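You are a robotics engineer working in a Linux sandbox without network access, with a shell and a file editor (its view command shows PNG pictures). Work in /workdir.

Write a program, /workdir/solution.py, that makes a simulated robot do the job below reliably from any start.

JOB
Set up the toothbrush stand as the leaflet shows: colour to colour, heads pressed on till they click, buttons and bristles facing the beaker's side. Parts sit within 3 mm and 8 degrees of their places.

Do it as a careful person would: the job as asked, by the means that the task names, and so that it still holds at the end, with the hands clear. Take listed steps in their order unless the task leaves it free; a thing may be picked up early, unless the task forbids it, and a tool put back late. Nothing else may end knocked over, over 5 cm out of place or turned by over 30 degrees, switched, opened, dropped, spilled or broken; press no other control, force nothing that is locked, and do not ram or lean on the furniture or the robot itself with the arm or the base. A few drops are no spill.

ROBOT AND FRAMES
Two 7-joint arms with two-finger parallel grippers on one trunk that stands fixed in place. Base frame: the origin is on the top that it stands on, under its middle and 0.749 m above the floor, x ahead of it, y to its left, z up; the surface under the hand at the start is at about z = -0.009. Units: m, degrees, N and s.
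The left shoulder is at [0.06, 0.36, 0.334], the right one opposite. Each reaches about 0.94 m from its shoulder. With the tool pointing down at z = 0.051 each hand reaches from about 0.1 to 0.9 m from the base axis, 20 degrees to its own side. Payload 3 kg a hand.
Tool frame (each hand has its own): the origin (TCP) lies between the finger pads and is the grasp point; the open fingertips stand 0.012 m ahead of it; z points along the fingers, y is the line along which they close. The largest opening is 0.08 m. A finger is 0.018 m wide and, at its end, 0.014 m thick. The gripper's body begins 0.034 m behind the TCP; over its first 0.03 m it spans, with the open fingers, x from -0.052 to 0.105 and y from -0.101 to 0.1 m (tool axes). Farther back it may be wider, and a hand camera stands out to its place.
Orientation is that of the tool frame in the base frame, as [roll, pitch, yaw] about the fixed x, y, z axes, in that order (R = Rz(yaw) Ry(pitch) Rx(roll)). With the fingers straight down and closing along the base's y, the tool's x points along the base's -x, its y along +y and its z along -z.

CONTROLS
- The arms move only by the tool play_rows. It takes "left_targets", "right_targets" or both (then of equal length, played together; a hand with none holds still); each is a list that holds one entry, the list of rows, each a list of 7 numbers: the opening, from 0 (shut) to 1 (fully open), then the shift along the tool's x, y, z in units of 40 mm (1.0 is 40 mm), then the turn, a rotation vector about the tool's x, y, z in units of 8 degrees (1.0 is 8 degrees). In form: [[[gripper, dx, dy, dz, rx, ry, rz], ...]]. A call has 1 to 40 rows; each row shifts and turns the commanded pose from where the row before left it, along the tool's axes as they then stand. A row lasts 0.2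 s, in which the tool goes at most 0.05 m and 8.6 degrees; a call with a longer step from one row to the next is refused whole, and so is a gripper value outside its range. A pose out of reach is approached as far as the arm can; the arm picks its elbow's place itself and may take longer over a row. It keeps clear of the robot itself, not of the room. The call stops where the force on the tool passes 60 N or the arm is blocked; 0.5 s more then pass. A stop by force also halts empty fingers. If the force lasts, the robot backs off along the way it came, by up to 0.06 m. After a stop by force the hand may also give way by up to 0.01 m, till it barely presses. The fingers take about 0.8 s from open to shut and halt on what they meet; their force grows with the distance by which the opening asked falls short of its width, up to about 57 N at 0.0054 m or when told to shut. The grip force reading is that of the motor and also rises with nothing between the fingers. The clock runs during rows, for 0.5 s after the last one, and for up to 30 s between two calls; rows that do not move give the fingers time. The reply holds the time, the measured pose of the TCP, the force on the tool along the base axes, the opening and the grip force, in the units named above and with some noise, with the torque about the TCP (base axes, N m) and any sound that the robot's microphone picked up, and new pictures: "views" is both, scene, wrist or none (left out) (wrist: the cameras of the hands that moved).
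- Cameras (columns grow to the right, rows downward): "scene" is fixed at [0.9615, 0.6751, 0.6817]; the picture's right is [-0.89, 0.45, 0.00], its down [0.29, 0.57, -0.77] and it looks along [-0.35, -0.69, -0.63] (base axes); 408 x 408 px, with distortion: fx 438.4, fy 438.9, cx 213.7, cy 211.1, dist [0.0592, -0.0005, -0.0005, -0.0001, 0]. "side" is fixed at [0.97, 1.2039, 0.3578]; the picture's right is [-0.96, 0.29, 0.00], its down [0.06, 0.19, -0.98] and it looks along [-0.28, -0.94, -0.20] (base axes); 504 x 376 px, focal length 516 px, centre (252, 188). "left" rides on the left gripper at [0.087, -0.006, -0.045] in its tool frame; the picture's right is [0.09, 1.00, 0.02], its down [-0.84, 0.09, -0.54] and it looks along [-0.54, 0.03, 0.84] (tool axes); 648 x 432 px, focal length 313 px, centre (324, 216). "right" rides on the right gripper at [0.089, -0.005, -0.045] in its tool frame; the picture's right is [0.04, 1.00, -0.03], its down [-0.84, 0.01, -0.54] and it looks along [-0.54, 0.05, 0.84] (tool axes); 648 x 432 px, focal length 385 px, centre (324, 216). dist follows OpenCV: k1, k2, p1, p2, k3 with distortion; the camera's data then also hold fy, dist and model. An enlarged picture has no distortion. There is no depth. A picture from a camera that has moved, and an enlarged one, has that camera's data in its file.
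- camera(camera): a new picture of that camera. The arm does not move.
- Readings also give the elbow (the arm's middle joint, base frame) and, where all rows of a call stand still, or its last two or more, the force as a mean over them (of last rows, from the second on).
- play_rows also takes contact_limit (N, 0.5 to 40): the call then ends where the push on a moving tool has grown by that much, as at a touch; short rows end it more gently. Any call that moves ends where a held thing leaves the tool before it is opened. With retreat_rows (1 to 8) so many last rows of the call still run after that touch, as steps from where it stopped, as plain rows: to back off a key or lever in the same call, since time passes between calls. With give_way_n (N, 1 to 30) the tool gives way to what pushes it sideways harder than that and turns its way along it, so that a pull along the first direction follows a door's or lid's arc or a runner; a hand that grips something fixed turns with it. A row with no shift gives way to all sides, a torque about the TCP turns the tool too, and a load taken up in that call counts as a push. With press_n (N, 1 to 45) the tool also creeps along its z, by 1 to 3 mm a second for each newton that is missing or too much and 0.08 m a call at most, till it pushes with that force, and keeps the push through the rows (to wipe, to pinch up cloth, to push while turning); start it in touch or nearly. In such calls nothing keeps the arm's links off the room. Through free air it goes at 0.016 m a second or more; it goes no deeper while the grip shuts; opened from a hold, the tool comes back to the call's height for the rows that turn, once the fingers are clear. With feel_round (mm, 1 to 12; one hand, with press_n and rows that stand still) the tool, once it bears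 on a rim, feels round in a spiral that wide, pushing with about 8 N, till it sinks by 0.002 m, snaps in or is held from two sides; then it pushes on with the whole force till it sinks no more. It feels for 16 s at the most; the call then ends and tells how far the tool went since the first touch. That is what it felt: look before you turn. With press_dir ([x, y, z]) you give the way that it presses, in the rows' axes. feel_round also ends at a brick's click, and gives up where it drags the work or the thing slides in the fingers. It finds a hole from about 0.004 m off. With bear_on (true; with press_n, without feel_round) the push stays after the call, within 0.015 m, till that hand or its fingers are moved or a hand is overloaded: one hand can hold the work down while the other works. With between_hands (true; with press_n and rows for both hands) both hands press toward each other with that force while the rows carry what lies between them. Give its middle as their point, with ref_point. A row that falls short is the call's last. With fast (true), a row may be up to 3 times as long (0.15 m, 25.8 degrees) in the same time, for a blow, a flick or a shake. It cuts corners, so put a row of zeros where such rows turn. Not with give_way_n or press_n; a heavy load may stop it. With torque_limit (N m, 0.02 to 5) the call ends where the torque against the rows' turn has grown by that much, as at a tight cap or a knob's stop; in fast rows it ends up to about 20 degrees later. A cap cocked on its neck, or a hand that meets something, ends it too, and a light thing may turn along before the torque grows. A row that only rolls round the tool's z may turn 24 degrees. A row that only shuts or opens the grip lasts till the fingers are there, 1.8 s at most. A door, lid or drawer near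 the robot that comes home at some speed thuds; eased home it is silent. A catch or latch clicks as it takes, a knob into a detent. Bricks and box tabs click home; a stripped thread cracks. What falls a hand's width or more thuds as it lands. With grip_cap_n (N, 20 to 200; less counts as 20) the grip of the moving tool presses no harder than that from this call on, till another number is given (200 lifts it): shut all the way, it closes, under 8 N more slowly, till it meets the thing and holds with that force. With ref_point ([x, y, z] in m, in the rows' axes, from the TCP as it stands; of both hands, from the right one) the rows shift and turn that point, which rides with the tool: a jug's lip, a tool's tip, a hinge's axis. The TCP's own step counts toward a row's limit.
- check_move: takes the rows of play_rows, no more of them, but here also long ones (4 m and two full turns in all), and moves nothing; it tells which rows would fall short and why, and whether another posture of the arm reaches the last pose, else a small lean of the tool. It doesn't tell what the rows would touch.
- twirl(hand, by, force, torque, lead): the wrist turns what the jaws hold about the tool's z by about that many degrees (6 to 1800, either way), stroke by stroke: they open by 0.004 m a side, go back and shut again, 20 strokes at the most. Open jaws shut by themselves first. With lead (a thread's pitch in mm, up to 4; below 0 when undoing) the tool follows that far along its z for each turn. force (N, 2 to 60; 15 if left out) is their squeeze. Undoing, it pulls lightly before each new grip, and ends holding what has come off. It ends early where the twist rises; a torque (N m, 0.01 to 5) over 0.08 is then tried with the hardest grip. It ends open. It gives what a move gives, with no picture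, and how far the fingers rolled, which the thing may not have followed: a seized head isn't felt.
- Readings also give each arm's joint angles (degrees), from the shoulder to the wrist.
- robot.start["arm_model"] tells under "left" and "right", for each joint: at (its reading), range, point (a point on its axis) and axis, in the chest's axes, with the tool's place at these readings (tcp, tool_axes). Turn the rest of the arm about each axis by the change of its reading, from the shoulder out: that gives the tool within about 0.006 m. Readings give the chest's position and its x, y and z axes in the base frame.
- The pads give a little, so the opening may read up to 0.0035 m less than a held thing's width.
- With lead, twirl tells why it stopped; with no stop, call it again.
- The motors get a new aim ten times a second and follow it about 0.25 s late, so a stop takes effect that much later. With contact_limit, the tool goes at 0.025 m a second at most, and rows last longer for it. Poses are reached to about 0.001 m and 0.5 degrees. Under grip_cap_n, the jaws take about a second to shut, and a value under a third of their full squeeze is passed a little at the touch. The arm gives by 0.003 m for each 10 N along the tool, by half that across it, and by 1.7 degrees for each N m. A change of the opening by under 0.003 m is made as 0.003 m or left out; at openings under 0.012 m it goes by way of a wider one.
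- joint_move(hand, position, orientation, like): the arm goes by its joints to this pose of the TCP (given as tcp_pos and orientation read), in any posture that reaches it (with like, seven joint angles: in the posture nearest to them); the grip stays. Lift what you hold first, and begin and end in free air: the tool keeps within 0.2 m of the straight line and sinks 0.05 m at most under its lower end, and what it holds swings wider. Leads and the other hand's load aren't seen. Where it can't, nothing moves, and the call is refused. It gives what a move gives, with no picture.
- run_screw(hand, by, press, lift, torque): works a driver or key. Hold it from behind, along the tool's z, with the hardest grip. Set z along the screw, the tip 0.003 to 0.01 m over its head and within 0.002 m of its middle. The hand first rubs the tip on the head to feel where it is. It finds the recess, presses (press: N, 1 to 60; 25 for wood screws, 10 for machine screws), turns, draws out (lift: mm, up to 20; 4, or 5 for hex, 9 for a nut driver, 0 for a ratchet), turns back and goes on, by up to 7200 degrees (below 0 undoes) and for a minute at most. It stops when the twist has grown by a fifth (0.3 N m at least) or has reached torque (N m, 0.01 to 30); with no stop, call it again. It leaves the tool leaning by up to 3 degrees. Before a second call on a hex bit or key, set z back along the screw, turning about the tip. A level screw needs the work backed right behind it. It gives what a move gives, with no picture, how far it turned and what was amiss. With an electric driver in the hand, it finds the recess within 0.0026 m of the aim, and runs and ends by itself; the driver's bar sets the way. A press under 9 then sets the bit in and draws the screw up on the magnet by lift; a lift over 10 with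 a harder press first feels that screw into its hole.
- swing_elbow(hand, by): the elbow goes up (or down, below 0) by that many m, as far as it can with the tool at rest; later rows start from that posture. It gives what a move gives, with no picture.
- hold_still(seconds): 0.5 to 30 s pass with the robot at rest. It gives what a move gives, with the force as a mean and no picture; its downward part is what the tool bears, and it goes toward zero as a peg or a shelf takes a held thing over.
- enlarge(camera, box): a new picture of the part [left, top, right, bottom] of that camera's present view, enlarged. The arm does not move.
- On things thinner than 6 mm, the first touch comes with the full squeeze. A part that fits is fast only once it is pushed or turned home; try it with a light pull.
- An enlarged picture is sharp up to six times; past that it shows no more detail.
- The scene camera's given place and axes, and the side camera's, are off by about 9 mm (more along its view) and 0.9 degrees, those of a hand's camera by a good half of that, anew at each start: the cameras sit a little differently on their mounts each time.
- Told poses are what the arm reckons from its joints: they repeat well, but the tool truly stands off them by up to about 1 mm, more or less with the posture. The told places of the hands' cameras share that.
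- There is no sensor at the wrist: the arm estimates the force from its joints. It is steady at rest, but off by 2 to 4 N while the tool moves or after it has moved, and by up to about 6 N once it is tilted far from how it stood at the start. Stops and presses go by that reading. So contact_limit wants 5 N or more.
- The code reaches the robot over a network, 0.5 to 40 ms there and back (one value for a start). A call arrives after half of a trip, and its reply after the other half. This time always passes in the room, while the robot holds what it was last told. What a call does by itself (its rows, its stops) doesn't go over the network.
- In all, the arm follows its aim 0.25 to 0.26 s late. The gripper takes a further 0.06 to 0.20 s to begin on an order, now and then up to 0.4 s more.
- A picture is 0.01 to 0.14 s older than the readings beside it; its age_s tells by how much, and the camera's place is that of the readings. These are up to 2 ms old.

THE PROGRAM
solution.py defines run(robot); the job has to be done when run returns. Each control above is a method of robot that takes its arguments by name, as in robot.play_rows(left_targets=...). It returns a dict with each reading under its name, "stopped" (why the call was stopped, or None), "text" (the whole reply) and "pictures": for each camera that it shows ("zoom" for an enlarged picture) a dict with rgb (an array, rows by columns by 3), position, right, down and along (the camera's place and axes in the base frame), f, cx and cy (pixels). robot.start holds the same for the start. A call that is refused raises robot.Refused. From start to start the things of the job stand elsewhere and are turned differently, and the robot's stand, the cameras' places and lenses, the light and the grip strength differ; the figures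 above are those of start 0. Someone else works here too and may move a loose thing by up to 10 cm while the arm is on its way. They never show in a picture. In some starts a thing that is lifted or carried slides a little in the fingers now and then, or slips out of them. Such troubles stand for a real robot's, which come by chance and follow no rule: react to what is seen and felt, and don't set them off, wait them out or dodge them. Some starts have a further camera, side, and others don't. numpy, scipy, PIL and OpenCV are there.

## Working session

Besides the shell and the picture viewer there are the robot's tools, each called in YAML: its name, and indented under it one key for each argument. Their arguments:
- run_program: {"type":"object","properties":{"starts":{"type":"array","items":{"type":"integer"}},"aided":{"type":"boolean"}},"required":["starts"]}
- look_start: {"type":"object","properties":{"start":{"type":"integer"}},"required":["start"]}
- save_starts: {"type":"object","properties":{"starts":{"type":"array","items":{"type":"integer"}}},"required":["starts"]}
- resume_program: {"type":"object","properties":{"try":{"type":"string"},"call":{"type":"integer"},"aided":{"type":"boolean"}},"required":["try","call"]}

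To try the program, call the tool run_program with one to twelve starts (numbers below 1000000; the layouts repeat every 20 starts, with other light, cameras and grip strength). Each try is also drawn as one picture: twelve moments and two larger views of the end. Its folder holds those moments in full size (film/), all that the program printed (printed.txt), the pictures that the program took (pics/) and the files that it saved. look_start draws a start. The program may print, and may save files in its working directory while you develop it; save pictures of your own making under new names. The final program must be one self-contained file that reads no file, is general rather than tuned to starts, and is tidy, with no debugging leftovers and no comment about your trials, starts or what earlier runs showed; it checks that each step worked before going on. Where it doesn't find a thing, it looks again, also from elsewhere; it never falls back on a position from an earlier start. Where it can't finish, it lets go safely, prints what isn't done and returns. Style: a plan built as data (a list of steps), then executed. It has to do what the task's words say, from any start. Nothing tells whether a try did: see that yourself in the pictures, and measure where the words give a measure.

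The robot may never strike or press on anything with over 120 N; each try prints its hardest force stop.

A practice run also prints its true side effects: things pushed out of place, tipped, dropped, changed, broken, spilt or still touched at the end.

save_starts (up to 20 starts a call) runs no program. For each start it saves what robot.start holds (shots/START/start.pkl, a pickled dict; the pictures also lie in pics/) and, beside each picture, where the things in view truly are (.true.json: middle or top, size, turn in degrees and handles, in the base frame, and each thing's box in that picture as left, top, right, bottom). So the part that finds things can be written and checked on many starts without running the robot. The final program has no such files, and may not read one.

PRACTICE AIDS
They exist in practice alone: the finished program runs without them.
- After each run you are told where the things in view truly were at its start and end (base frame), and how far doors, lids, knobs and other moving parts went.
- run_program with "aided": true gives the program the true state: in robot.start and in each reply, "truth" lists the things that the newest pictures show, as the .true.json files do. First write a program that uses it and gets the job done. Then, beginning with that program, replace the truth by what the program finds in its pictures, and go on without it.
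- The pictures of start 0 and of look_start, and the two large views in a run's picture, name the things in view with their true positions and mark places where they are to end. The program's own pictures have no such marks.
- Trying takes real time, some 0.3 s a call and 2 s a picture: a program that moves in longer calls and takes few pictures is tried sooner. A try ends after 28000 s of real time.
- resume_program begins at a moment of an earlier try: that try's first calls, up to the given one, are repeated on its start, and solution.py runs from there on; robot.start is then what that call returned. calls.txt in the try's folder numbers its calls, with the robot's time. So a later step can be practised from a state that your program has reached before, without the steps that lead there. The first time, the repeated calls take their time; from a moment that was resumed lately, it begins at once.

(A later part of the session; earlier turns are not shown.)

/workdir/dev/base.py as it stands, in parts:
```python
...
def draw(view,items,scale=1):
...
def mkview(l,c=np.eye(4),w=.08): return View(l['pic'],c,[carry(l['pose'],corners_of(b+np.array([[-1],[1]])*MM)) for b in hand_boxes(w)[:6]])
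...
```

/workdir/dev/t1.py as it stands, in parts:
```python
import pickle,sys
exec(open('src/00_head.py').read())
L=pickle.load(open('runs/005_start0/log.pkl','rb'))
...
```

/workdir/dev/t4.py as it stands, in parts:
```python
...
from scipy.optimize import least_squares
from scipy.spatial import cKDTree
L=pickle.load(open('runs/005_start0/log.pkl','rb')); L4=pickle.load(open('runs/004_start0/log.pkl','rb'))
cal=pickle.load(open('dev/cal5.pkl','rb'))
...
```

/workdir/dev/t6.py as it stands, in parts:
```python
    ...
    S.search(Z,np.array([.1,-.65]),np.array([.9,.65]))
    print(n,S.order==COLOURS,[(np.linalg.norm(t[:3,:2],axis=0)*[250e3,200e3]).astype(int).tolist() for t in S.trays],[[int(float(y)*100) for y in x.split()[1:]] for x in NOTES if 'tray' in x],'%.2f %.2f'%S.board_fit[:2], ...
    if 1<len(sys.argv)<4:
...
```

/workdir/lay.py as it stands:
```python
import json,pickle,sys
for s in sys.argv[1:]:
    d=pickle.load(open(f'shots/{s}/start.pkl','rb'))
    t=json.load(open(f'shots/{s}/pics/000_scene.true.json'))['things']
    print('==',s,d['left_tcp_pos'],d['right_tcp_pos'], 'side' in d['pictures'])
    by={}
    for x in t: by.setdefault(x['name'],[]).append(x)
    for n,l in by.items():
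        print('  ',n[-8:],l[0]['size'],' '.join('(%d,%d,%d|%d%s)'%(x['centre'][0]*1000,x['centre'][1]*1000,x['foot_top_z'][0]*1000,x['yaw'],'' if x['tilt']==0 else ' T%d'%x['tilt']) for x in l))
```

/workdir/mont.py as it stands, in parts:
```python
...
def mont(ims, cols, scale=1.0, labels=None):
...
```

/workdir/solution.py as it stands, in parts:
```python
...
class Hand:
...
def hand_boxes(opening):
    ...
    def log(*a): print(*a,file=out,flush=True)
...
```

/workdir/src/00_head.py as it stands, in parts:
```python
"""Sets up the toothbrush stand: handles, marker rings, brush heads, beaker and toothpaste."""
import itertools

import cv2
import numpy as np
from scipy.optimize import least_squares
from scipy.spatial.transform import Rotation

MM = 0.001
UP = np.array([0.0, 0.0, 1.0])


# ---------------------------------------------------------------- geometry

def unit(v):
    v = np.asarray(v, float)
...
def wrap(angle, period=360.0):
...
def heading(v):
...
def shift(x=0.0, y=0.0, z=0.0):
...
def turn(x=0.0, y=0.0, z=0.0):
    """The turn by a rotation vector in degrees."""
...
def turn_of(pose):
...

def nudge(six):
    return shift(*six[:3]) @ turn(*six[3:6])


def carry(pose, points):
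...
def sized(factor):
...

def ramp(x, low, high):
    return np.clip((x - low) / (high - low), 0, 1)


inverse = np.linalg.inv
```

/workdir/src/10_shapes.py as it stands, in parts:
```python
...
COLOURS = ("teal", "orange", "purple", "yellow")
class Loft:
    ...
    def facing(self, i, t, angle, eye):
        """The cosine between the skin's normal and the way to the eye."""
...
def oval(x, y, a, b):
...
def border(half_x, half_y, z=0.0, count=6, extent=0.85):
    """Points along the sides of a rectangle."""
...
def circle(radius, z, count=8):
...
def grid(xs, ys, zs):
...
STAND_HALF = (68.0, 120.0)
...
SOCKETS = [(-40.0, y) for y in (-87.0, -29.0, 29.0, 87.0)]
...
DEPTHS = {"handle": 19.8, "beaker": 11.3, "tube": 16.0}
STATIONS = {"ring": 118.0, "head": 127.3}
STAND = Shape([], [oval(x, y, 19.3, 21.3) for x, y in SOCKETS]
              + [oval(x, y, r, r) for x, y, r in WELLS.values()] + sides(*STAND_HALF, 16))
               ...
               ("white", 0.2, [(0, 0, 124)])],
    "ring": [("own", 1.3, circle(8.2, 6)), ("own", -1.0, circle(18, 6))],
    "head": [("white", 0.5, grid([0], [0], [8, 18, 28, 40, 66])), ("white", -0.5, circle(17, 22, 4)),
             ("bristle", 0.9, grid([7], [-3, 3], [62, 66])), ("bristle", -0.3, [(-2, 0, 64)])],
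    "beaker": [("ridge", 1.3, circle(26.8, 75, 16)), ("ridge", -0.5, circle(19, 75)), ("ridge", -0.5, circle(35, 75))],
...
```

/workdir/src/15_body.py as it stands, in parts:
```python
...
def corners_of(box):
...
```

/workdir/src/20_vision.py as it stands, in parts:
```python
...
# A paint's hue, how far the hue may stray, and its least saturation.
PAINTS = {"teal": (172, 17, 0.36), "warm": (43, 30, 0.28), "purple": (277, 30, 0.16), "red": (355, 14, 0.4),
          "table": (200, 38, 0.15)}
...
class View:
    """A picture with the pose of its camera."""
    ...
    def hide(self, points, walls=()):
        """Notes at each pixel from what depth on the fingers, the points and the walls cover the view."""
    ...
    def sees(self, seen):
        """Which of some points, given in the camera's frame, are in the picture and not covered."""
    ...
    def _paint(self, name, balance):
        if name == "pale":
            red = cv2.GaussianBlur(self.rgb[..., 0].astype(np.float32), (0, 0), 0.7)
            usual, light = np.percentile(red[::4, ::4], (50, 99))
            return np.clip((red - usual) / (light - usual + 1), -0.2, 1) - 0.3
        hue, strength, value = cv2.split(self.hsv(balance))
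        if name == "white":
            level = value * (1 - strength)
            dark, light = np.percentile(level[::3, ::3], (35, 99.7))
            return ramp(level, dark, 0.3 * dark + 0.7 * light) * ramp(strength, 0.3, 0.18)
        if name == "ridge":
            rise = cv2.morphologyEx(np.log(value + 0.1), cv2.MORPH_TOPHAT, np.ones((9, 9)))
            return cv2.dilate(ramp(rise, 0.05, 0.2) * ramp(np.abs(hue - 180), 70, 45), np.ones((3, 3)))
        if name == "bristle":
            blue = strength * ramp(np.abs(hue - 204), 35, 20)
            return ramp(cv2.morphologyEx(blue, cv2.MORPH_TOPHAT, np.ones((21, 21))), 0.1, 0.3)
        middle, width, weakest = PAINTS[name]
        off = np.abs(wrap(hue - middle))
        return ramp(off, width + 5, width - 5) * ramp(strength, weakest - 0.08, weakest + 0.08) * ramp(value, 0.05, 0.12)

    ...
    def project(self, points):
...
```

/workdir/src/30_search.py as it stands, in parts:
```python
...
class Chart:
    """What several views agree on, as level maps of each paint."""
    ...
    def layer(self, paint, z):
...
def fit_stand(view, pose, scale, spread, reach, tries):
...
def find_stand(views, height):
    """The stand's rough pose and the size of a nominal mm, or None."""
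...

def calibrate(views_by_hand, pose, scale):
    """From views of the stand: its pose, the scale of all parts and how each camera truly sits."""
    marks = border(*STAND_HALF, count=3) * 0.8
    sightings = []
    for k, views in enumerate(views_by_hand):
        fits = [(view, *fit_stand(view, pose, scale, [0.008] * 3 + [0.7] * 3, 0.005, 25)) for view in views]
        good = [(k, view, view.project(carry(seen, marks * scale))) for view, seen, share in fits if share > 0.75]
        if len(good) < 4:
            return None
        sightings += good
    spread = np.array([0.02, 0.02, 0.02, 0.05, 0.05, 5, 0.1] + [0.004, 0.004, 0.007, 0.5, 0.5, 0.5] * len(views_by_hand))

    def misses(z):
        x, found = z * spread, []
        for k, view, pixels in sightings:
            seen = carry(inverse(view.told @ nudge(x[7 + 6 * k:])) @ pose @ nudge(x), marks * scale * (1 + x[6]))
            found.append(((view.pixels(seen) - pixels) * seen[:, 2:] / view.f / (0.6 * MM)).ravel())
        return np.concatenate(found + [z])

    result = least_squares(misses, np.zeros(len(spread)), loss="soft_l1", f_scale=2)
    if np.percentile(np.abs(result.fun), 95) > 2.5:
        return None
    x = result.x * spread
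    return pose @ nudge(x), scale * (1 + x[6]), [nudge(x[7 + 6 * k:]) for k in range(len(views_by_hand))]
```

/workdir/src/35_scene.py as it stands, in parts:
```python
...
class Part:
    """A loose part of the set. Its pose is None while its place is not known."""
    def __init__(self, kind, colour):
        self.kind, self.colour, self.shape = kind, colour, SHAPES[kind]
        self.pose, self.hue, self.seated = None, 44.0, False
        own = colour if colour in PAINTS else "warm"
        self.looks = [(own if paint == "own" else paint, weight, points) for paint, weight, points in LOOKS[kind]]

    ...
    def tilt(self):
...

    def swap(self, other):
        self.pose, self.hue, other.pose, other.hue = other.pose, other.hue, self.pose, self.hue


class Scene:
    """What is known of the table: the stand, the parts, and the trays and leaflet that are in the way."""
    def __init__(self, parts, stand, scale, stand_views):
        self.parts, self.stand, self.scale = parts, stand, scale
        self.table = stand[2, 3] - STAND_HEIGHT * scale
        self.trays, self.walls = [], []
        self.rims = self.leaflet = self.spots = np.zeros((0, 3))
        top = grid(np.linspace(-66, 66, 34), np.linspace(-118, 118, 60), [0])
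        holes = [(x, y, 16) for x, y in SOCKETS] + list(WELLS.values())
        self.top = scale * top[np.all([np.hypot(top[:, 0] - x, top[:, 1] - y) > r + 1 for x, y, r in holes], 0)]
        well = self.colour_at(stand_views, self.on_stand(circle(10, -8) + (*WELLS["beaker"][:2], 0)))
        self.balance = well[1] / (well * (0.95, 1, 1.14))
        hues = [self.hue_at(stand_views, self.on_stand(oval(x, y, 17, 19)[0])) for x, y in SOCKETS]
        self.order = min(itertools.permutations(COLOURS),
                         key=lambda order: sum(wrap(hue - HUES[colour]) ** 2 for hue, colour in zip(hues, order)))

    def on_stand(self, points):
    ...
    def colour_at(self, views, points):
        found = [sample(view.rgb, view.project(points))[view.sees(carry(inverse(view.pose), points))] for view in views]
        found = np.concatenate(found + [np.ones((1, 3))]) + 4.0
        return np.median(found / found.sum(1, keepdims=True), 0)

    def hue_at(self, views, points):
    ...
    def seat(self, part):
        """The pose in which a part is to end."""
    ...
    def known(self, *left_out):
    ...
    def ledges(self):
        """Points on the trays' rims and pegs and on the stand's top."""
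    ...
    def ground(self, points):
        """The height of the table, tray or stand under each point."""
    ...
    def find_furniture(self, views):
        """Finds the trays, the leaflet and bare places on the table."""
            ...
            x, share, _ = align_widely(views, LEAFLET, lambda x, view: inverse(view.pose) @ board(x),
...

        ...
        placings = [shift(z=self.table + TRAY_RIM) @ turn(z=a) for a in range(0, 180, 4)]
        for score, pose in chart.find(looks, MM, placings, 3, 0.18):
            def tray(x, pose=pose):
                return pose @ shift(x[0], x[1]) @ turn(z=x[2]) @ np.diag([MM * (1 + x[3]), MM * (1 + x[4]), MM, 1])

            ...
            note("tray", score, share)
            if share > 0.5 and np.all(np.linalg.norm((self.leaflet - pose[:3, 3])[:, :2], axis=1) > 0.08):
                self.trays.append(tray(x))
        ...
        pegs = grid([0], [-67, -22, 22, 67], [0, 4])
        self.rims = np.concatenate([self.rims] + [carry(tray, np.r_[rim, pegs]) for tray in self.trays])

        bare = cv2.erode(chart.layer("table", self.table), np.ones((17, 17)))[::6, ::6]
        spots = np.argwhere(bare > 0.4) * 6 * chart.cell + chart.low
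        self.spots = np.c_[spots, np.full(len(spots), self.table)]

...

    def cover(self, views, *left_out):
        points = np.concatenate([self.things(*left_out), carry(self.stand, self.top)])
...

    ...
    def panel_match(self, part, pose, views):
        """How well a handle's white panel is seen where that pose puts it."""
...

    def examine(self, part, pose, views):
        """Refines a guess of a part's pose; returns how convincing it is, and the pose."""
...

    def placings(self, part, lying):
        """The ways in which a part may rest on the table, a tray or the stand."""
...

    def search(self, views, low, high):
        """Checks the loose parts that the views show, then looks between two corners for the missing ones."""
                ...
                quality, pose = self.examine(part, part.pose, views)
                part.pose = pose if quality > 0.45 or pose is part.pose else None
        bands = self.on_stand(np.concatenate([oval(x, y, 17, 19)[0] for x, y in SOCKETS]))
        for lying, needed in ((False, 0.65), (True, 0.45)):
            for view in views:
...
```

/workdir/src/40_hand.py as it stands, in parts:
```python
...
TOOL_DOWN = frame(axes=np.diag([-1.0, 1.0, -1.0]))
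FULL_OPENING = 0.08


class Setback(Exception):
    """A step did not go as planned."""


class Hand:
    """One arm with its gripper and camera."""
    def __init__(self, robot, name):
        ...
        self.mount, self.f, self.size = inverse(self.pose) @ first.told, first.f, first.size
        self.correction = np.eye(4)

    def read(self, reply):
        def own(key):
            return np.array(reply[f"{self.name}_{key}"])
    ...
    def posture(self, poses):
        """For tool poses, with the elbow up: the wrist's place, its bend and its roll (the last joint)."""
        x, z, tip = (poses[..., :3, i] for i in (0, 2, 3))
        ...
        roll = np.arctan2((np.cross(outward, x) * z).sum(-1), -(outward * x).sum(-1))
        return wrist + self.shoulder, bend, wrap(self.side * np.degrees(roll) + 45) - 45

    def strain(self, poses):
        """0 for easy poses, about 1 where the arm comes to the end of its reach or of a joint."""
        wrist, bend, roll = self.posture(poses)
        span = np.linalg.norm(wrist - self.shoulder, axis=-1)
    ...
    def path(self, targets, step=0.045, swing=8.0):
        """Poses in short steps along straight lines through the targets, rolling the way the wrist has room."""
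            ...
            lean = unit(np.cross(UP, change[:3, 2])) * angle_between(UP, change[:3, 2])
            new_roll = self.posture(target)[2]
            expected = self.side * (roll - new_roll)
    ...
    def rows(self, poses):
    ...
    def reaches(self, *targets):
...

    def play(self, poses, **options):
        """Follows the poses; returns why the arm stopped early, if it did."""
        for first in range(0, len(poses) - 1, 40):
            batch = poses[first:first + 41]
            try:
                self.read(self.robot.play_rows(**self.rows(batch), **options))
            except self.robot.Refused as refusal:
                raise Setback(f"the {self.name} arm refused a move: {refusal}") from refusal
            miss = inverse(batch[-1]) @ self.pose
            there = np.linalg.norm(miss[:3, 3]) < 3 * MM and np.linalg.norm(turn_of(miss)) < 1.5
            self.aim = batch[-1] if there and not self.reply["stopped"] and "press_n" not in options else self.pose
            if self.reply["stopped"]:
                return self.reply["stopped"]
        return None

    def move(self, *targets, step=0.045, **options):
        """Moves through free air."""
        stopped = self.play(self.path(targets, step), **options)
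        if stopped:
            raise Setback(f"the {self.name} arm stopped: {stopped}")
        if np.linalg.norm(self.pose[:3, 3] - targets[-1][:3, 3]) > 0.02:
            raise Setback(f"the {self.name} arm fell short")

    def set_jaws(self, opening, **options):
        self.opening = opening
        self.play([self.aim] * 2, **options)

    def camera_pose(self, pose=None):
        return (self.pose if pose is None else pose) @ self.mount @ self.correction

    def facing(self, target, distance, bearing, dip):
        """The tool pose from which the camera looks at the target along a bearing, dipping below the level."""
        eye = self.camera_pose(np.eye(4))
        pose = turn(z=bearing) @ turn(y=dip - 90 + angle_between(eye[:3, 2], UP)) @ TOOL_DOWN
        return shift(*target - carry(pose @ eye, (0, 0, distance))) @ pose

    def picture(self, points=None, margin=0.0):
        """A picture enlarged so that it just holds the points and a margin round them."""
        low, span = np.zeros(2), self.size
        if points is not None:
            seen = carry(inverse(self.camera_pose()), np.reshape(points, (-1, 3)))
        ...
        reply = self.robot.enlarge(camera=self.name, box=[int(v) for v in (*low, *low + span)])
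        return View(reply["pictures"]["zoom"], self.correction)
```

```bash
cd /workdir && cat runs/007_start37/log.txt | cut -c1-150; python3 - <<'E'
exec(open('dev/base.py').read())
C=pickle.load(open('dev/cals.pkl','rb'))
for f in ('runs/007_start37/survey.pkl',):
    c=C[f];D=pickle.load(open(f,'rb')); L=D['log']; ims=[]
    for l in L:
        v=mkview(l,c[l['hand']])
        if l['tag']=='cal':
            seen,share=fit_stand(v,c['S'],c['sc'],[.004]*3+[.5]*3,.003,6); print(l['hand'],(seen[:3,3]-c['S'][:3,3])*1e3,turn_of(inverse(c['S'])@seen),'%.2f'%share)
E
cat runs/007_start37/pics/00[48]_zoom.json | tr -d ' \n' | cut -c1-700
```

```text
left [0.447 0.24  0.474] [  8.6 -12.9   4.8 109.4   6.6 105.8  13.7] [106.   14.5] 0.00 [-0.9  0.   0.3]
right [ 0.442 -0.278  0.474] [  6.9 -11.9   2.2 108.5   5.1 110.7   9.7] [111.1  10. ] 0.00 [ 0.  -0.   0.6]
left [0.42 0.5  0.42] [ -3.4 -32.8 -14.6 136.5  -8.3  75.6 -13.6] [ 75.  -21.2] 0.00 [-1.1  0.2  0. ]
right [ 0.42 -0.5   0.42] [ -3.5 -32.3 -14.5 136.   -7.9  75.8 -14.1] [ 75.  -21.3] 0.00 [0. 0. 0.]
left [0.404 0.003 0.254] [  7.9  -4.6  39.  135.4  -1.2  47.2  77.1] [47.5 79.8] 0.14 [-1.   0.4  0.3]
left [0.508 0.048 0.432] [  4.8  17.2  32.7  81.8   0.8 108.   23. ] [108.7  17.1] 0.25 [-0.9  0.1  0.3]
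left [0.466 0.069 0.176] [  3.3   7.6  32.  135.8  -6.1  39.5   4.4] [38.9  0.2] 0.05 [-0.2  0.1  0.5]
left [0.477 0.224 0.306] [  0.  -19.3  14.8 143.3  16.7  53.6 -81.3] [ 52.5 -76.1] 0.00 [-0.1  0.2  0.9]
left [0.573 0.111 0.254] [   6.4   10.1   19.4  117.7   -0.3   54.6 -119.9] [  54.5 -122.7] 0.00 [ 0.2 -0.   0.5]
left [0.644 0.442 0.361] [ -11.5    5.5    3.8  107.5   -0.9   66.  -147.4] [  65.8 -147.6] 0.00 [ 0.5 -0.4 -0. ]
left [0.565 0.324 0.403] [  1.6   2.3  11.3 104.6 -21.6  93.8 -44.5] [ 93.7 -44.8] 0.00 [-0.1  0.8 -0.3]
left [0.481 0.247 0.361] [ -5.2 -21.5  18.  135.6   8.5  65.8  68.1] [64.9 73.8] 0.00 [0.1 0.3 0.1]
left [0.42 0.5  0.42] [ -5.5 -32.5 -12.8 136.4  -7.3  75.5 -14.5] [ 75.  -21.2] 0.00 [-1.2  0.4  0.1]
right [0.383 0.069 0.252] [ 14.7   5.1  38.6 126.   -2.6  50.6  76.1] [50.2 73. ] 0.00 [-1.6  1.2  0.6]
right [0.462 0.003 0.43 ] [  8.4  14.1  35.9  86.5   0.2 103.6  21. ] [104.3  16.1] 0.08 [-0.7 -0.1  0.3]
right [0.477 0.016 0.173] [ 10.4  20.4  32.9 119.  -14.4  50.8   8.3] [49.5 -1.5] 0.00 [-0.5  0.8  1. ]
right [ 0.531 -0.122  0.303] [ -8.3  -2.7  33.9 126.    6.3  54.9 -72.1] [ 54.8 -70.4] 0.00 [0.1 0.8 0.9]
right [0.597 0.027 0.252] [   2.6   29.5   39.5   97.2  -22.1   61.  -104.6] [  57.6 -117.1] 0.00 [-0.2  0.5  0.2]
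right [ 0.632 -0.265  0.359] [ -23.8    2.    34.7  113.7   -5.3   59.7 -142.6] [  59.5 -143.5] 0.00 [0.3 1.4 0.3]
right [ 0.535 -0.211  0.403] [-11.8   3.1  40.8 105.  -26.2  97.  -44.3] [ 96.3 -45.4] 0.00 [-0.1  1.2  0. ]
right [ 0.378 -0.164  0.359] [-16.3 -40.7  38.3 143.5  30.2  76.2  49.6] [68.1 70.6] 0.00 [-0.7  0.1 -0.4]
right [ 0.42 -0.5   0.42] [-23.7 -31.5   2.  136.5   1.1  74.9 -22.1] [ 75.  -21.3] 0.00 [ 0.   0.7 -0.3]
left [ 0.48  0.38 -0.07] [-0.18  0.55 -0.02] 0.99
left [-0.33  0.54  0.32] [ 0.16  0.47 -0.09] 0.95
left [-0.26  0.55 -0.69] [0.08 0.56 0.02] 1.00
left [-1.14  0.88  1.25] [0.03 0.56 0.14] 0.96
left [-0.19 -0.11  1.7 ] [-0.35 -0.16 -0.13] 1.00
right [ 1.09  0.87 -0.87] [-0.03 -0.3   0.09] 0.98
right [ 0.75 -0.1  -0.28] [-0.07  0.04  0.12] 0.99
right [ 1.14 -0.38 -0.87] [0.56 0.07 0.02] 1.00
right [ 0.23 -0.9  -1.06] [ 0.46  0.27 -0.24] 0.95
right [-0.5  -0.42 -0.45] [ 0.03  0.66 -0.01] 0.88
{"position":[0.3834,-0.2766,0.5536],"right":[-0.092,0.9943,0.0544],"down":[0.9853,0.083,0.1494],"along":[0.144,0.0674,-0.9873],"f":370.7,"cx":324.0,"cy":216.0,"age_s":0.132}
```

```bash
cd /workdir && python3 - <<'E'
s=open('dev/t8.py').read()
a=s.index("    row=[]")
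s=s[:a]+'''    row=[]
    for tilt,off,cc in((1e-3,1e-6,1e-6),(.5,1e-6,1e-6),(1e-3,.001,1e-6),(1e-3,1e-6,.02)):
        spread = np.array([0.02, 0.02, 0.02, tilt,tilt, 5, 0.1] + [0.004, 0.004, 0.007, 0.5, 0.5, 0.5,off,off,off,cc,cc] * 2)
        def misses(z):
            x, found = z * spread, []
            for k, view, pixels,tag in sight:
                y=x[7+11*k:]
                seen = carry(inverse(shift(*y[6:9])@view.told @ nudge(y)) @ pose @ nudge(x), marks * scale * (1 + x[6]))
                found.append(((view.pixels(seen)+y[9:11]*view.f - pixels) * seen[:, 2:] / view.f / (0.6 * MM)).ravel())
            return np.concatenate(found + [z])
        r=least_squares(misses, np.zeros(len(spread)), loss="soft_l1", f_scale=2); x=r.x*spread
        row.append('z%5.1f s%5.1f r%.2f'%((pose[2,3]+x[2]-tz[2])*1e3,(scale*(1+x[6])*240/st['size'][0]-1)*1e3,r.fun.std()*.6))
        if n in('37','7') and len(row)==1: print(x[7:13]*[1e3,1e3,1e3,1,1,1],x[18:24]*[1e3,1e3,1e3,1,1,1],[(s[0],s[3],round(float(np.sqrt((e**2).mean())*.6),1)) for s,e in zip(sight,r.fun[:-len(x)].reshape(len(sight),-1))])
    print(n.rjust(2),len(sight),' | '.join(row))
'''
s=s.replace("    D=pickle","    if n not in('37','7','20','33','38'): continue\n    D=pickle")
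open('dev/t8.py','w').write(s)
E
python3 dev/t8.py
```

```text
[-2.92 -1.37  9.12  0.2  -0.12 -0.09] [ 1.32 -2.33  9.82 -0.57 -0.6  -0.13] [(0, 'first', 0.6), (1, 'first', 0.7), (0, 'cal', 0.7), (0, 'cal', 0.6), (0, 'cal', 0.4), (0, 'cal', 0.3), (0, 'zone', 0.4), (1, 'cal', 0.4), (1, 'cal', 0.6), (1, 'cal', 0.5), (1, 'cal', 0.6), (1, 'cal', 0.6)]
 7 12 z -1.0 s  6.2 r0.53 | z -1.0 s  6.2 r0.51 | z -0.6 s  5.8 r0.52 | z -0.8 s  5.8 r0.52
20 13 z  0.8 s -3.6 r0.39 | z  0.8 s -3.6 r0.38 | z  0.1 s -2.1 r0.27 | z  0.6 s -3.1 r0.37
33 13 z  1.3 s -1.4 r0.29 | z  1.2 s -1.3 r0.26 | z  1.0 s -1.9 r0.22 | z  1.3 s -1.4 r0.28
[-6.57 -1.23 -7.46 -0.09  0.01 -0.74] [-3.04 -1.38 -4.43  0.12 -0.25 -0.15] [(0, 'first', 0.8), (0, 'cal', 0.4), (0, 'cal', 0.4), (0, 'cal', 1.1), (0, 'cal', 1.0), (0, 'cal', 0.7), (1, 'cal', 1.0), (1, 'cal', 0.5), (1, 'cal', 0.9), (1, 'cal', 1.3), (1, 'cal', 0.4), (1, 'zone', 0.6)]
37 12 z  2.9 s  4.4 r0.77 | z  2.9 s  4.7 r0.75 | z  2.6 s  1.9 r0.66 | z  3.0 s  4.3 r0.76
38 13 z  0.5 s -2.1 r0.40 | z  0.5 s -2.1 r0.40 | z -0.0 s -1.2 r0.23 | z  0.3 s -1.6 r0.40
```

```bash
cd /workdir && python3 - <<'E'
exec(open('dev/base.py').read())
C=pickle.load(open('dev/cals.pkl','rb')); ims=[]
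for f,ks in (('runs/007_start37/survey.pkl',(5,6,13)),('runs/006_start7/survey.pkl',(2,))):
    c=C[f];D=pickle.load(open(f,'rb')); L=D['log']
    for k in ks:
        l=L[k]; v=mkview(l,c[l['hand']])
        seen,share=fit_stand(v,c['S'],c['sc'],[.004]*3+[.5]*3,.003,6); ims.append(draw(v,[(STAND,seen@sized(c['sc']))],1.2))
    print([t for t in D['truth'] if 'stand' in t['name']], [ (round(l['pic']['f'],1),l['pic']['cx'],l['pic']['cy']) for l in L[:7]])
cv2.imwrite('v/a.png',mont(ims,2))
E
python3 lay.py 17 | head -3
```

```text
[{'name': 'toothbrush stand', 'centre': [0.491, 0.053, 0.004], 'size': [0.229, 0.13, 0.027], 'yaw': 78.0, 'tilt': 0, 'foot_top_z': [-0.01, 0.017]}] [(347.6, np.float64(324.0), np.float64(216.0)), (370.7, np.float64(324.0), np.float64(216.0)), (564.6, np.float64(337.0), np.float64(266.3)), (1182.5, np.float64(324.0), np.float64(217.7)), (472.3, np.float64(330.1), np.float64(266.3)), (729.0, np.float64(291.5), np.float64(266.3)), (553.5, np.float64(339.1), np.float64(266.2))]
[{'name': 'toothbrush stand', 'centre': [0.513, -0.072, 0.006], 'size': [0.238, 0.135, 0.028], 'yaw': 80.0, 'tilt': 0, 'foot_top_z': [-0.008, 0.02]}] [(369.2, np.float64(324.0), np.float64(216.0)), (382.9, np.float64(324.0), np.float64(216.0)), (633.0, np.float64(330.9), np.float64(264.0)), (1029.1, np.float64(337.9), np.float64(231.3)), (433.5, np.float64(322.2), np.float64(253.6)), (792.3, np.float64(296.1), np.float64(260.0)), (604.2, np.float64(335.5), np.float64(263.5))]
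== 17 [0.5985, 0.2496, 0.2734] [0.658, -0.1691, 0.2842] True
   sh stand [0.229, 0.13, 0.027] (491,53,-10|78)
   h handle [0.027, 0.023, 0.14] (522,-166,-6|-34) (491,-310,-6|98) (443,-277,-6|-126) (449,-192,-6|-119)
```

View /workdir/v/a.png

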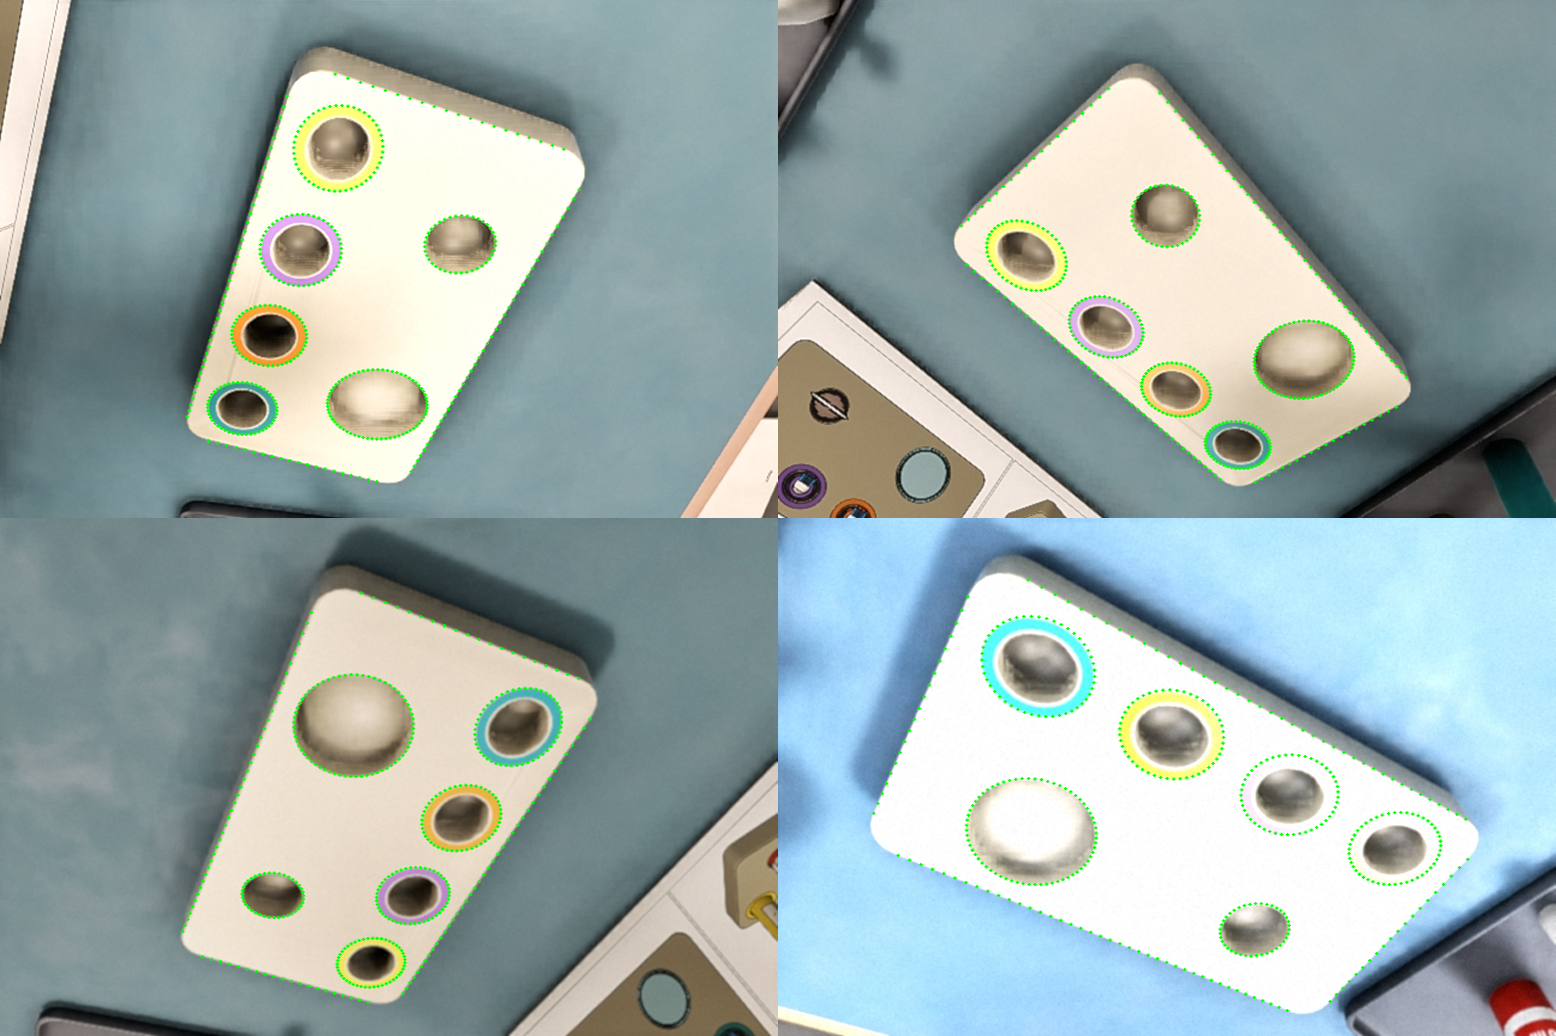

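```bash
cd /workdir && python3 - <<'E'
import json,glob
for d in sorted(glob.glob('runs/00[67]*')):
    a=[json.load(open(f))['age_s'] for f in sorted(glob.glob(d+'/pics/*zoom.json'))]; print(d,a[2:5],a[10:13])
E
```

```text
runs/006_start11 [0.037, 0.028, 0.052] [0.053, 0.034, 0.024]
runs/006_start12 [0.039, 0.027, 0.016] [0.042, 0.04, 0.029]
runs/006_start5 [0.052, 0.028, 0.037] [0.032, 0.051, 0.037]
runs/006_start7 [0.107, 0.109, 0.118] [0.087, 0.113, 0.098]
runs/007_start20 [0.043, 0.035, 0.036] [0.053, 0.045, 0.046]
runs/007_start21 [0.047, 0.051, 0.024] [0.026, 0.021, 0.044]
runs/007_start23 [0.042, 0.021, 0.047] [0.043, 0.027, 0.044]
runs/007_start24 [0.039, 0.032, 0.046] [0.048, 0.036, 0.036]
runs/007_start26 [0.03, 0.024, 0.018] [0.019, 0.029, 0.046]
runs/007_start28 [0.044, 0.034, 0.034] [0.045, 0.034, 0.041]
runs/007_start29 [0.048, 0.025, 0.055] [0.049, 0.035, 0.047]
runs/007_start30 [0.053, 0.032, 0.035] [0.034, 0.047, 0.027]
runs/007_start33 [0.031, 0.028, 0.049] [0.04, 0.018, 0.039]
runs/007_start35 [0.04, 0.03, 0.043] [0.049, 0.039, 0.039]
runs/007_start37 [0.135, 0.128, 0.108] [0.123, 0.127, 0.13]
runs/007_start38 [0.043, 0.046, 0.041] [0.024, 0.031, 0.025]
```

```bash
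cd /workdir && python3 - <<'E'
s=open('src/30_search.py').read()
a=s.index("def calibrate")
s=s[:a]+'''STAND_MARKS = border(*STAND_HALF, count=3) * 0.8


def sight_stand(views, pose, scale):
    """Pairs (view, the pixels of the stand's marks) for the views that show the stand well."""
    fits = [(view, *fit_stand(view, pose, scale, [0.008] * 3 + [0.7] * 3, 0.005, 25)) for view in views]
    return [(view, view.project(carry(seen, STAND_MARKS * scale))) for view, seen, share in fits if share > 0.72]


def calibrate(sightings, touches, pose, scale):
    """The stand's pose, the size of a nominal mm and how each hand's camera truly sits.

    For each hand, sightings lists its views of the stand, and touches the height at which it felt its top.
    """
    spread = np.array([0.02, 0.02, 0.02, 5, 0.1] + ([0.004, 0.004, 0.007] + [0.5] * 3 + [0.5 * MM] * 3) * len(sightings))

    def stand(x):
        return shift(*pose[:3, 3] + x[:3]) @ turn(z=heading(pose[:3, 0]) + x[3])

    def misses(z):
        x, found = z * spread, [z]
        for own, pairs in zip(x[5:].reshape(-1, 9), sightings):
            for view, pixels in pairs:
                eye = shift(*own[6:]) @ view.told @ nudge(own)
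                seen = carry(inverse(eye) @ stand(x), STAND_MARKS * scale * (1 + x[4]))
                found.append(((view.pixels(seen) - pixels) * seen[:, 2:] / view.f / (0.6 * MM)).ravel())
        found += [[(touch + own[8] - stand(x)[2, 3]) / (0.3 * MM)] for own, touch in zip(x[5:].reshape(-1, 9), touches)]
        return np.concatenate(found)

    result = least_squares(misses, np.zeros(len(spread)), loss="soft_l1", f_scale=2)
    note("calibration", [len(s) for s in sightings], result.fun.std().round(2), touches, stand(result.x * spread)[:3, 3] * 1e3)
    if np.percentile(np.abs(result.fun), 85) > 2.5:
        raise Setback("the views of the stand do not agree")
    x = result.x * spread
    return stand(x), scale * (1 + x[4]), [nudge(own) for own in x[5:].reshape(-1, 9)]
'''
open('src/30_search.py','w').write(s)

s=open('src/00_head.py').read()
s=s.replace('''import itertools

''','''import itertools
from collections import Counter, namedtuple

''').replace('''UP = np.array([0.0, 0.0, 1.0])
''','''UP = np.array([0.0, 0.0, 1.0])


class Setback(Exception):
    """A step did not go as planned."""
''').replace('''def ramp(x''','''def distance(a, b):
    return np.linalg.norm(np.subtract(a, b), axis=-1)


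def ramp(x''')
open('src/00_head.py','w').write(s)

s=open('src/40_hand.py').read()
s=s.replace('''class Setback(Exception):
    """A step did not go as planned."""


''','')
s=s.replace('''        self.correction = np.eye(4)

''','''        self.correction = np.eye(4)
        self.load = self.held = None

''')
s=s.replace('''"""For tool poses, with the elbow up: the wrist's place, its bend and its roll (the last joint)."""''','''"""For tool poses, with the elbow up: the wrist's place, the forearm's direction, the wrist's bend and roll."""''')
s=s.replace("return wrist + self.shoulder, bend,","return wrist + self.shoulder, forearm, bend,").replace("wrist, bend, roll = self.posture(poses)","wrist, _, bend, roll = self.posture(poses)").replace("self.posture(target)[2]","self.posture(target)[3]")
a=s.index("    def play(self"); b=s.index("    def camera_pose")
s=s[:a]+'''    def play(self, poses, **options):
        """Follows the poses; returns why the arm stopped early, if it did."""
        for first in range(0, len(poses) - 1, 40):
            batch = poses[first:first + 41]
            try:
                self.read(self.robot.play_rows(**self.rows(batch), **options))
            except self.robot.Refused as refusal:
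                raise Setback(f"the {self.name} arm refused a move: {refusal}") from refusal
            self.aim = self.pose if self.reply["stopped"] else batch[-1]
            if self.reply["stopped"]:
                return self.reply["stopped"]
        return None

    def move(self, *targets, step=0.045):
        """Moves through free air and comes to rest."""
        for _ in range(3):
            stopped = self.play(self.path(targets + targets[-1:] * 2, step))
            if stopped:
                raise Setback(f"the {self.name} arm {stopped}")
            miss = inverse(self.aim) @ self.pose
            if np.linalg.norm(miss[:3, 3]) < 3 * MM and np.linalg.norm(turn_of(miss)) < 1.5:
                self.aim = self.aim @ nudge(0.3 * np.r_[miss[:3, 3], turn_of(miss)])
                return
            note("resync", miss[:3, 3] * 1e3, turn_of(miss), self.joints)
            self.aim, targets = self.pose, targets[-1:]
            if np.linalg.norm(miss[:3, 3]) > 0.04:
                break
        raise Setback(f"the {self.name} arm fell short")

    def feel(self, target, step=0.003):
        """Moves straight toward the target till something is met; returns how far short of it that was."""
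        start = self.aim
        way = unit(target[:3, 3] - start[:3, 3])
        if not self.play(self.path([target], step), contact_limit=6.5):
            return 0.0
        short = (target[:3, 3] - self.pose[:3, 3]) @ way
        self.aim = shift(*-short * way) @ target
        return short

    def press(self, force, seconds):
        """Pushes along the fingers with a force; returns what was heard."""
        self.play([self.aim] * int(seconds * 5 + 1), press_n=force)
        self.aim = self.aim @ shift(z=(inverse(self.aim) @ self.pose)[2, 3])
        return self.reply.get("heard") or ""

    def set_jaws(self, opening, **options):
        self.opening = opening
        self.play([self.aim] * 3, **options)

'''+s[b:]
s=s.replace('''        return View(reply["pictures"]["zoom"], self.correction)''','''        fingers = [carry(self.pose, corners_of(box + [[-MM], [MM]])) for box in hand_boxes(self.width)[:6]]
        return View(reply["pictures"]["zoom"], self.correction, fingers)''')
open('src/40_hand.py','w').write(s)

s=open('src/20_vision.py').read()
s=s.replace('"teal": (172, 17, 0.36), "warm": (43, 30, 0.28), "purple": (277, 30, 0.16)','"teal": (172, 17, 0.34), "warm": (47, 34, 0.22), "purple": (280, 35, 0.13)')
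s=s.replace('''        if name == "bristle":''','''        if name == "hole":
            return ramp(cv2.morphologyEx(np.log(value + 0.1), cv2.MORPH_BLACKHAT, np.ones((15, 15))), 0.05, 0.3)
        if name == "bristle":''').replace("np.ones((21, 21))), 0.1, 0.3)","np.ones((21, 21))), 0.08, 0.26)")
s=s.replace("ramp(level, dark, 0.3 * dark + 0.7 * light)","ramp(level, dark, 0.5 * (dark + light))")
open('src/20_vision.py','w').write(s)
s=open('src/10_shapes.py').read()
s=s.replace('''"ring": [("own", 1.3, circle(8.2, 6)), ("own", -1.0, circle(18, 6))],''','''"ring": [("own", 1.3, circle(8.2, 6)), ("own", -1.0, circle(18, 6)), ("hole", 0.2, [(0, 0, 8)])],''')
s=s.replace('''    "head": [("white", 0.5, grid([0], [0], [8, 18, 28, 40, 66])), ("white", -0.5, circle(17, 22, 4)),
             ("bristle", 0.9, grid([7], [-3, 3], [62, 66])), ("bristle", -0.3, [(-2, 0, 64)])],''','''    "head": [("bristle", 0.9, grid([7], [-3, 3], [62, 66])), ("bristle", -0.4, [(-2, 0, 64), (0, 0, 40)]),
             ("white", 0.5, grid([0], [0], [8, 18, 28, 40, 66])), ("white", -0.4, circle(17, 22, 4))],''')
open('src/10_shapes.py','w').write(s)

s=open('src/35_scene.py').read()
s=s.replace('''        found = np.concatenate(found + [np.ones((1, 3))]) + 4.0
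        return np.median(found / found.sum(1, keepdims=True), 0)''','''        found = np.concatenate(found + [np.full((1, 3), 255)]) + 4.0
        unclipped = 1.02 - ramp(found.max(1), 235, 255)
        return np.average(found / found.sum(1, keepdims=True), 0, unclipped)''')
s=s.replace('''        for score, pose in chart.find(looks, MM, placings, 3, 0.18):
            def tray''','''        self.trays = []
        for score, pose in chart.find(looks, MM, placings, 4, 0.18):
            if len(self.trays) == 2 or np.any(distance(np.r_[self.leaflet, self.stand[None, :3, 3]][:, :2], pose[:2, 3]) < 0.1):
                continue

            def tray''').replace("if share > 0.5 and np.all(np.linalg.norm((self.leaflet - pose[:3, 3])[:, :2], axis=1) > 0.08):","if share > 0.55:")
s=s.replace("self.rims = np.concatenate([self.rims] + [carry(tray, np.r_[rim, pegs]) for tray in self.trays])","self.rims = np.reshape([carry(tray, np.r_[rim, pegs]) for tray in self.trays], (-1, 3))")
s=s.replace('''        bare = cv2.erode(chart.layer("table", self.table), np.ones((17, 17)))[::6, ::6]
        spots = np.argwhere(bare > 0.4) * 6 * chart.cell + chart.low
''','''        bare = cv2.erode(np.uint8(chart.layer("table", self.table) > 0.35), np.ones((5, 5)))
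        labels = cv2.connectedComponents(bare)[1]
        bare = np.uint8(labels == np.argmax(np.bincount(labels.ravel(), bare.ravel())))
        self.edge = cv2.convexHull(np.float32(np.argwhere(bare) * chart.cell + chart.low))
        spots = np.argwhere(cv2.erode(bare, np.ones((13, 13)))[::6, ::6]) * 6 * chart.cell + chart.low
''').replace("        self.trays, self.walls = [], []","        self.trays, self.walls, self.edge = [], [], None")
a=s.index("    def examine("); b=s.index("    def placings(")
s=s[:a]+'''    def shown(self, part, pose, views, least=0.4):
        """Those of the views that show enough of a part, the sharpest first."""
        views = [view for view in views if view.sees(carry(inverse(view.pose), self.skin(part, pose))).mean() > least]
        return sorted(views, key=lambda view: distance(view.pose[:3, 3], pose[:3, 3]) / view.f)

    def examine(self, part, pose, views):
        """Refines a guess of a part's pose; returns how convincing it is, and the pose."""
        lean = 5 if pose[2, 2] < 0.998 or part.kind in ("ring", "beaker") else 1
        spread = [0.003, 0.003, 0.002, lean, lean, 12]
        if part.kind == "handle" and len(views) > 1:
            pose = self.fit(part, pose, views, spread, 0.004)[0]
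            pose = max((pose @ turn(z=a) for a in range(0, 360, 10)), key=lambda p: self.panel_match(part, p, views))
        pose, share = self.fit(part, pose, views, spread, 0.003, 8 if len(views) == 1 else 2)
        return share * min(1.0, self.likeness(part, pose, views) / 0.45), pose

'''+s[b:]
a=s.index("    def search(")
s=s[:a]+'''    def search(self, views, centre, closer):
        """Checks the loose parts round a place, then looks there for the missing ones.

        closer(points, margin) gives an enlarged view of some points.
        """
        for part in self.known():
            self.cover(views, part)
            showing = self.shown(part, part.pose, views, 0.6)
            if not part.seated and len(showing) > 1 and self.examine(part, part.pose, showing[:4])[0] < 0.55:
                note("lost", part)
                part.lose()
        bands = self.on_stand(np.concatenate([oval(x, y, 17, 19)[0] for x, y in SOCKETS]))
        for lying, kind in itertools.product((False, True), ("handle", "tube", "beaker", "head", "ring")):
            missing = [part for part in self.parts.values() if part.kind == kind and part.pose is None]
            if missing:
                for view in views:
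                    view.hide(np.concatenate([self.things(), bands]), self.walls)
                chart = Chart(views, self.balance, centre[:2] - 0.28, centre[:2] + 0.28, 0.002)
                refuted = []
                for part in missing:
                    self.find(part, chart, lying, closer, refuted if kind == "head" else [])
        for kind in ("handle", "ring"):
            orange, yellow = self.parts[kind, "orange"], self.parts[kind, "yellow"]
            if orange.hue > yellow.hue and not (orange.seated or yellow.seated):
                orange.swap(yellow)

    def vacant(self, part, pose):
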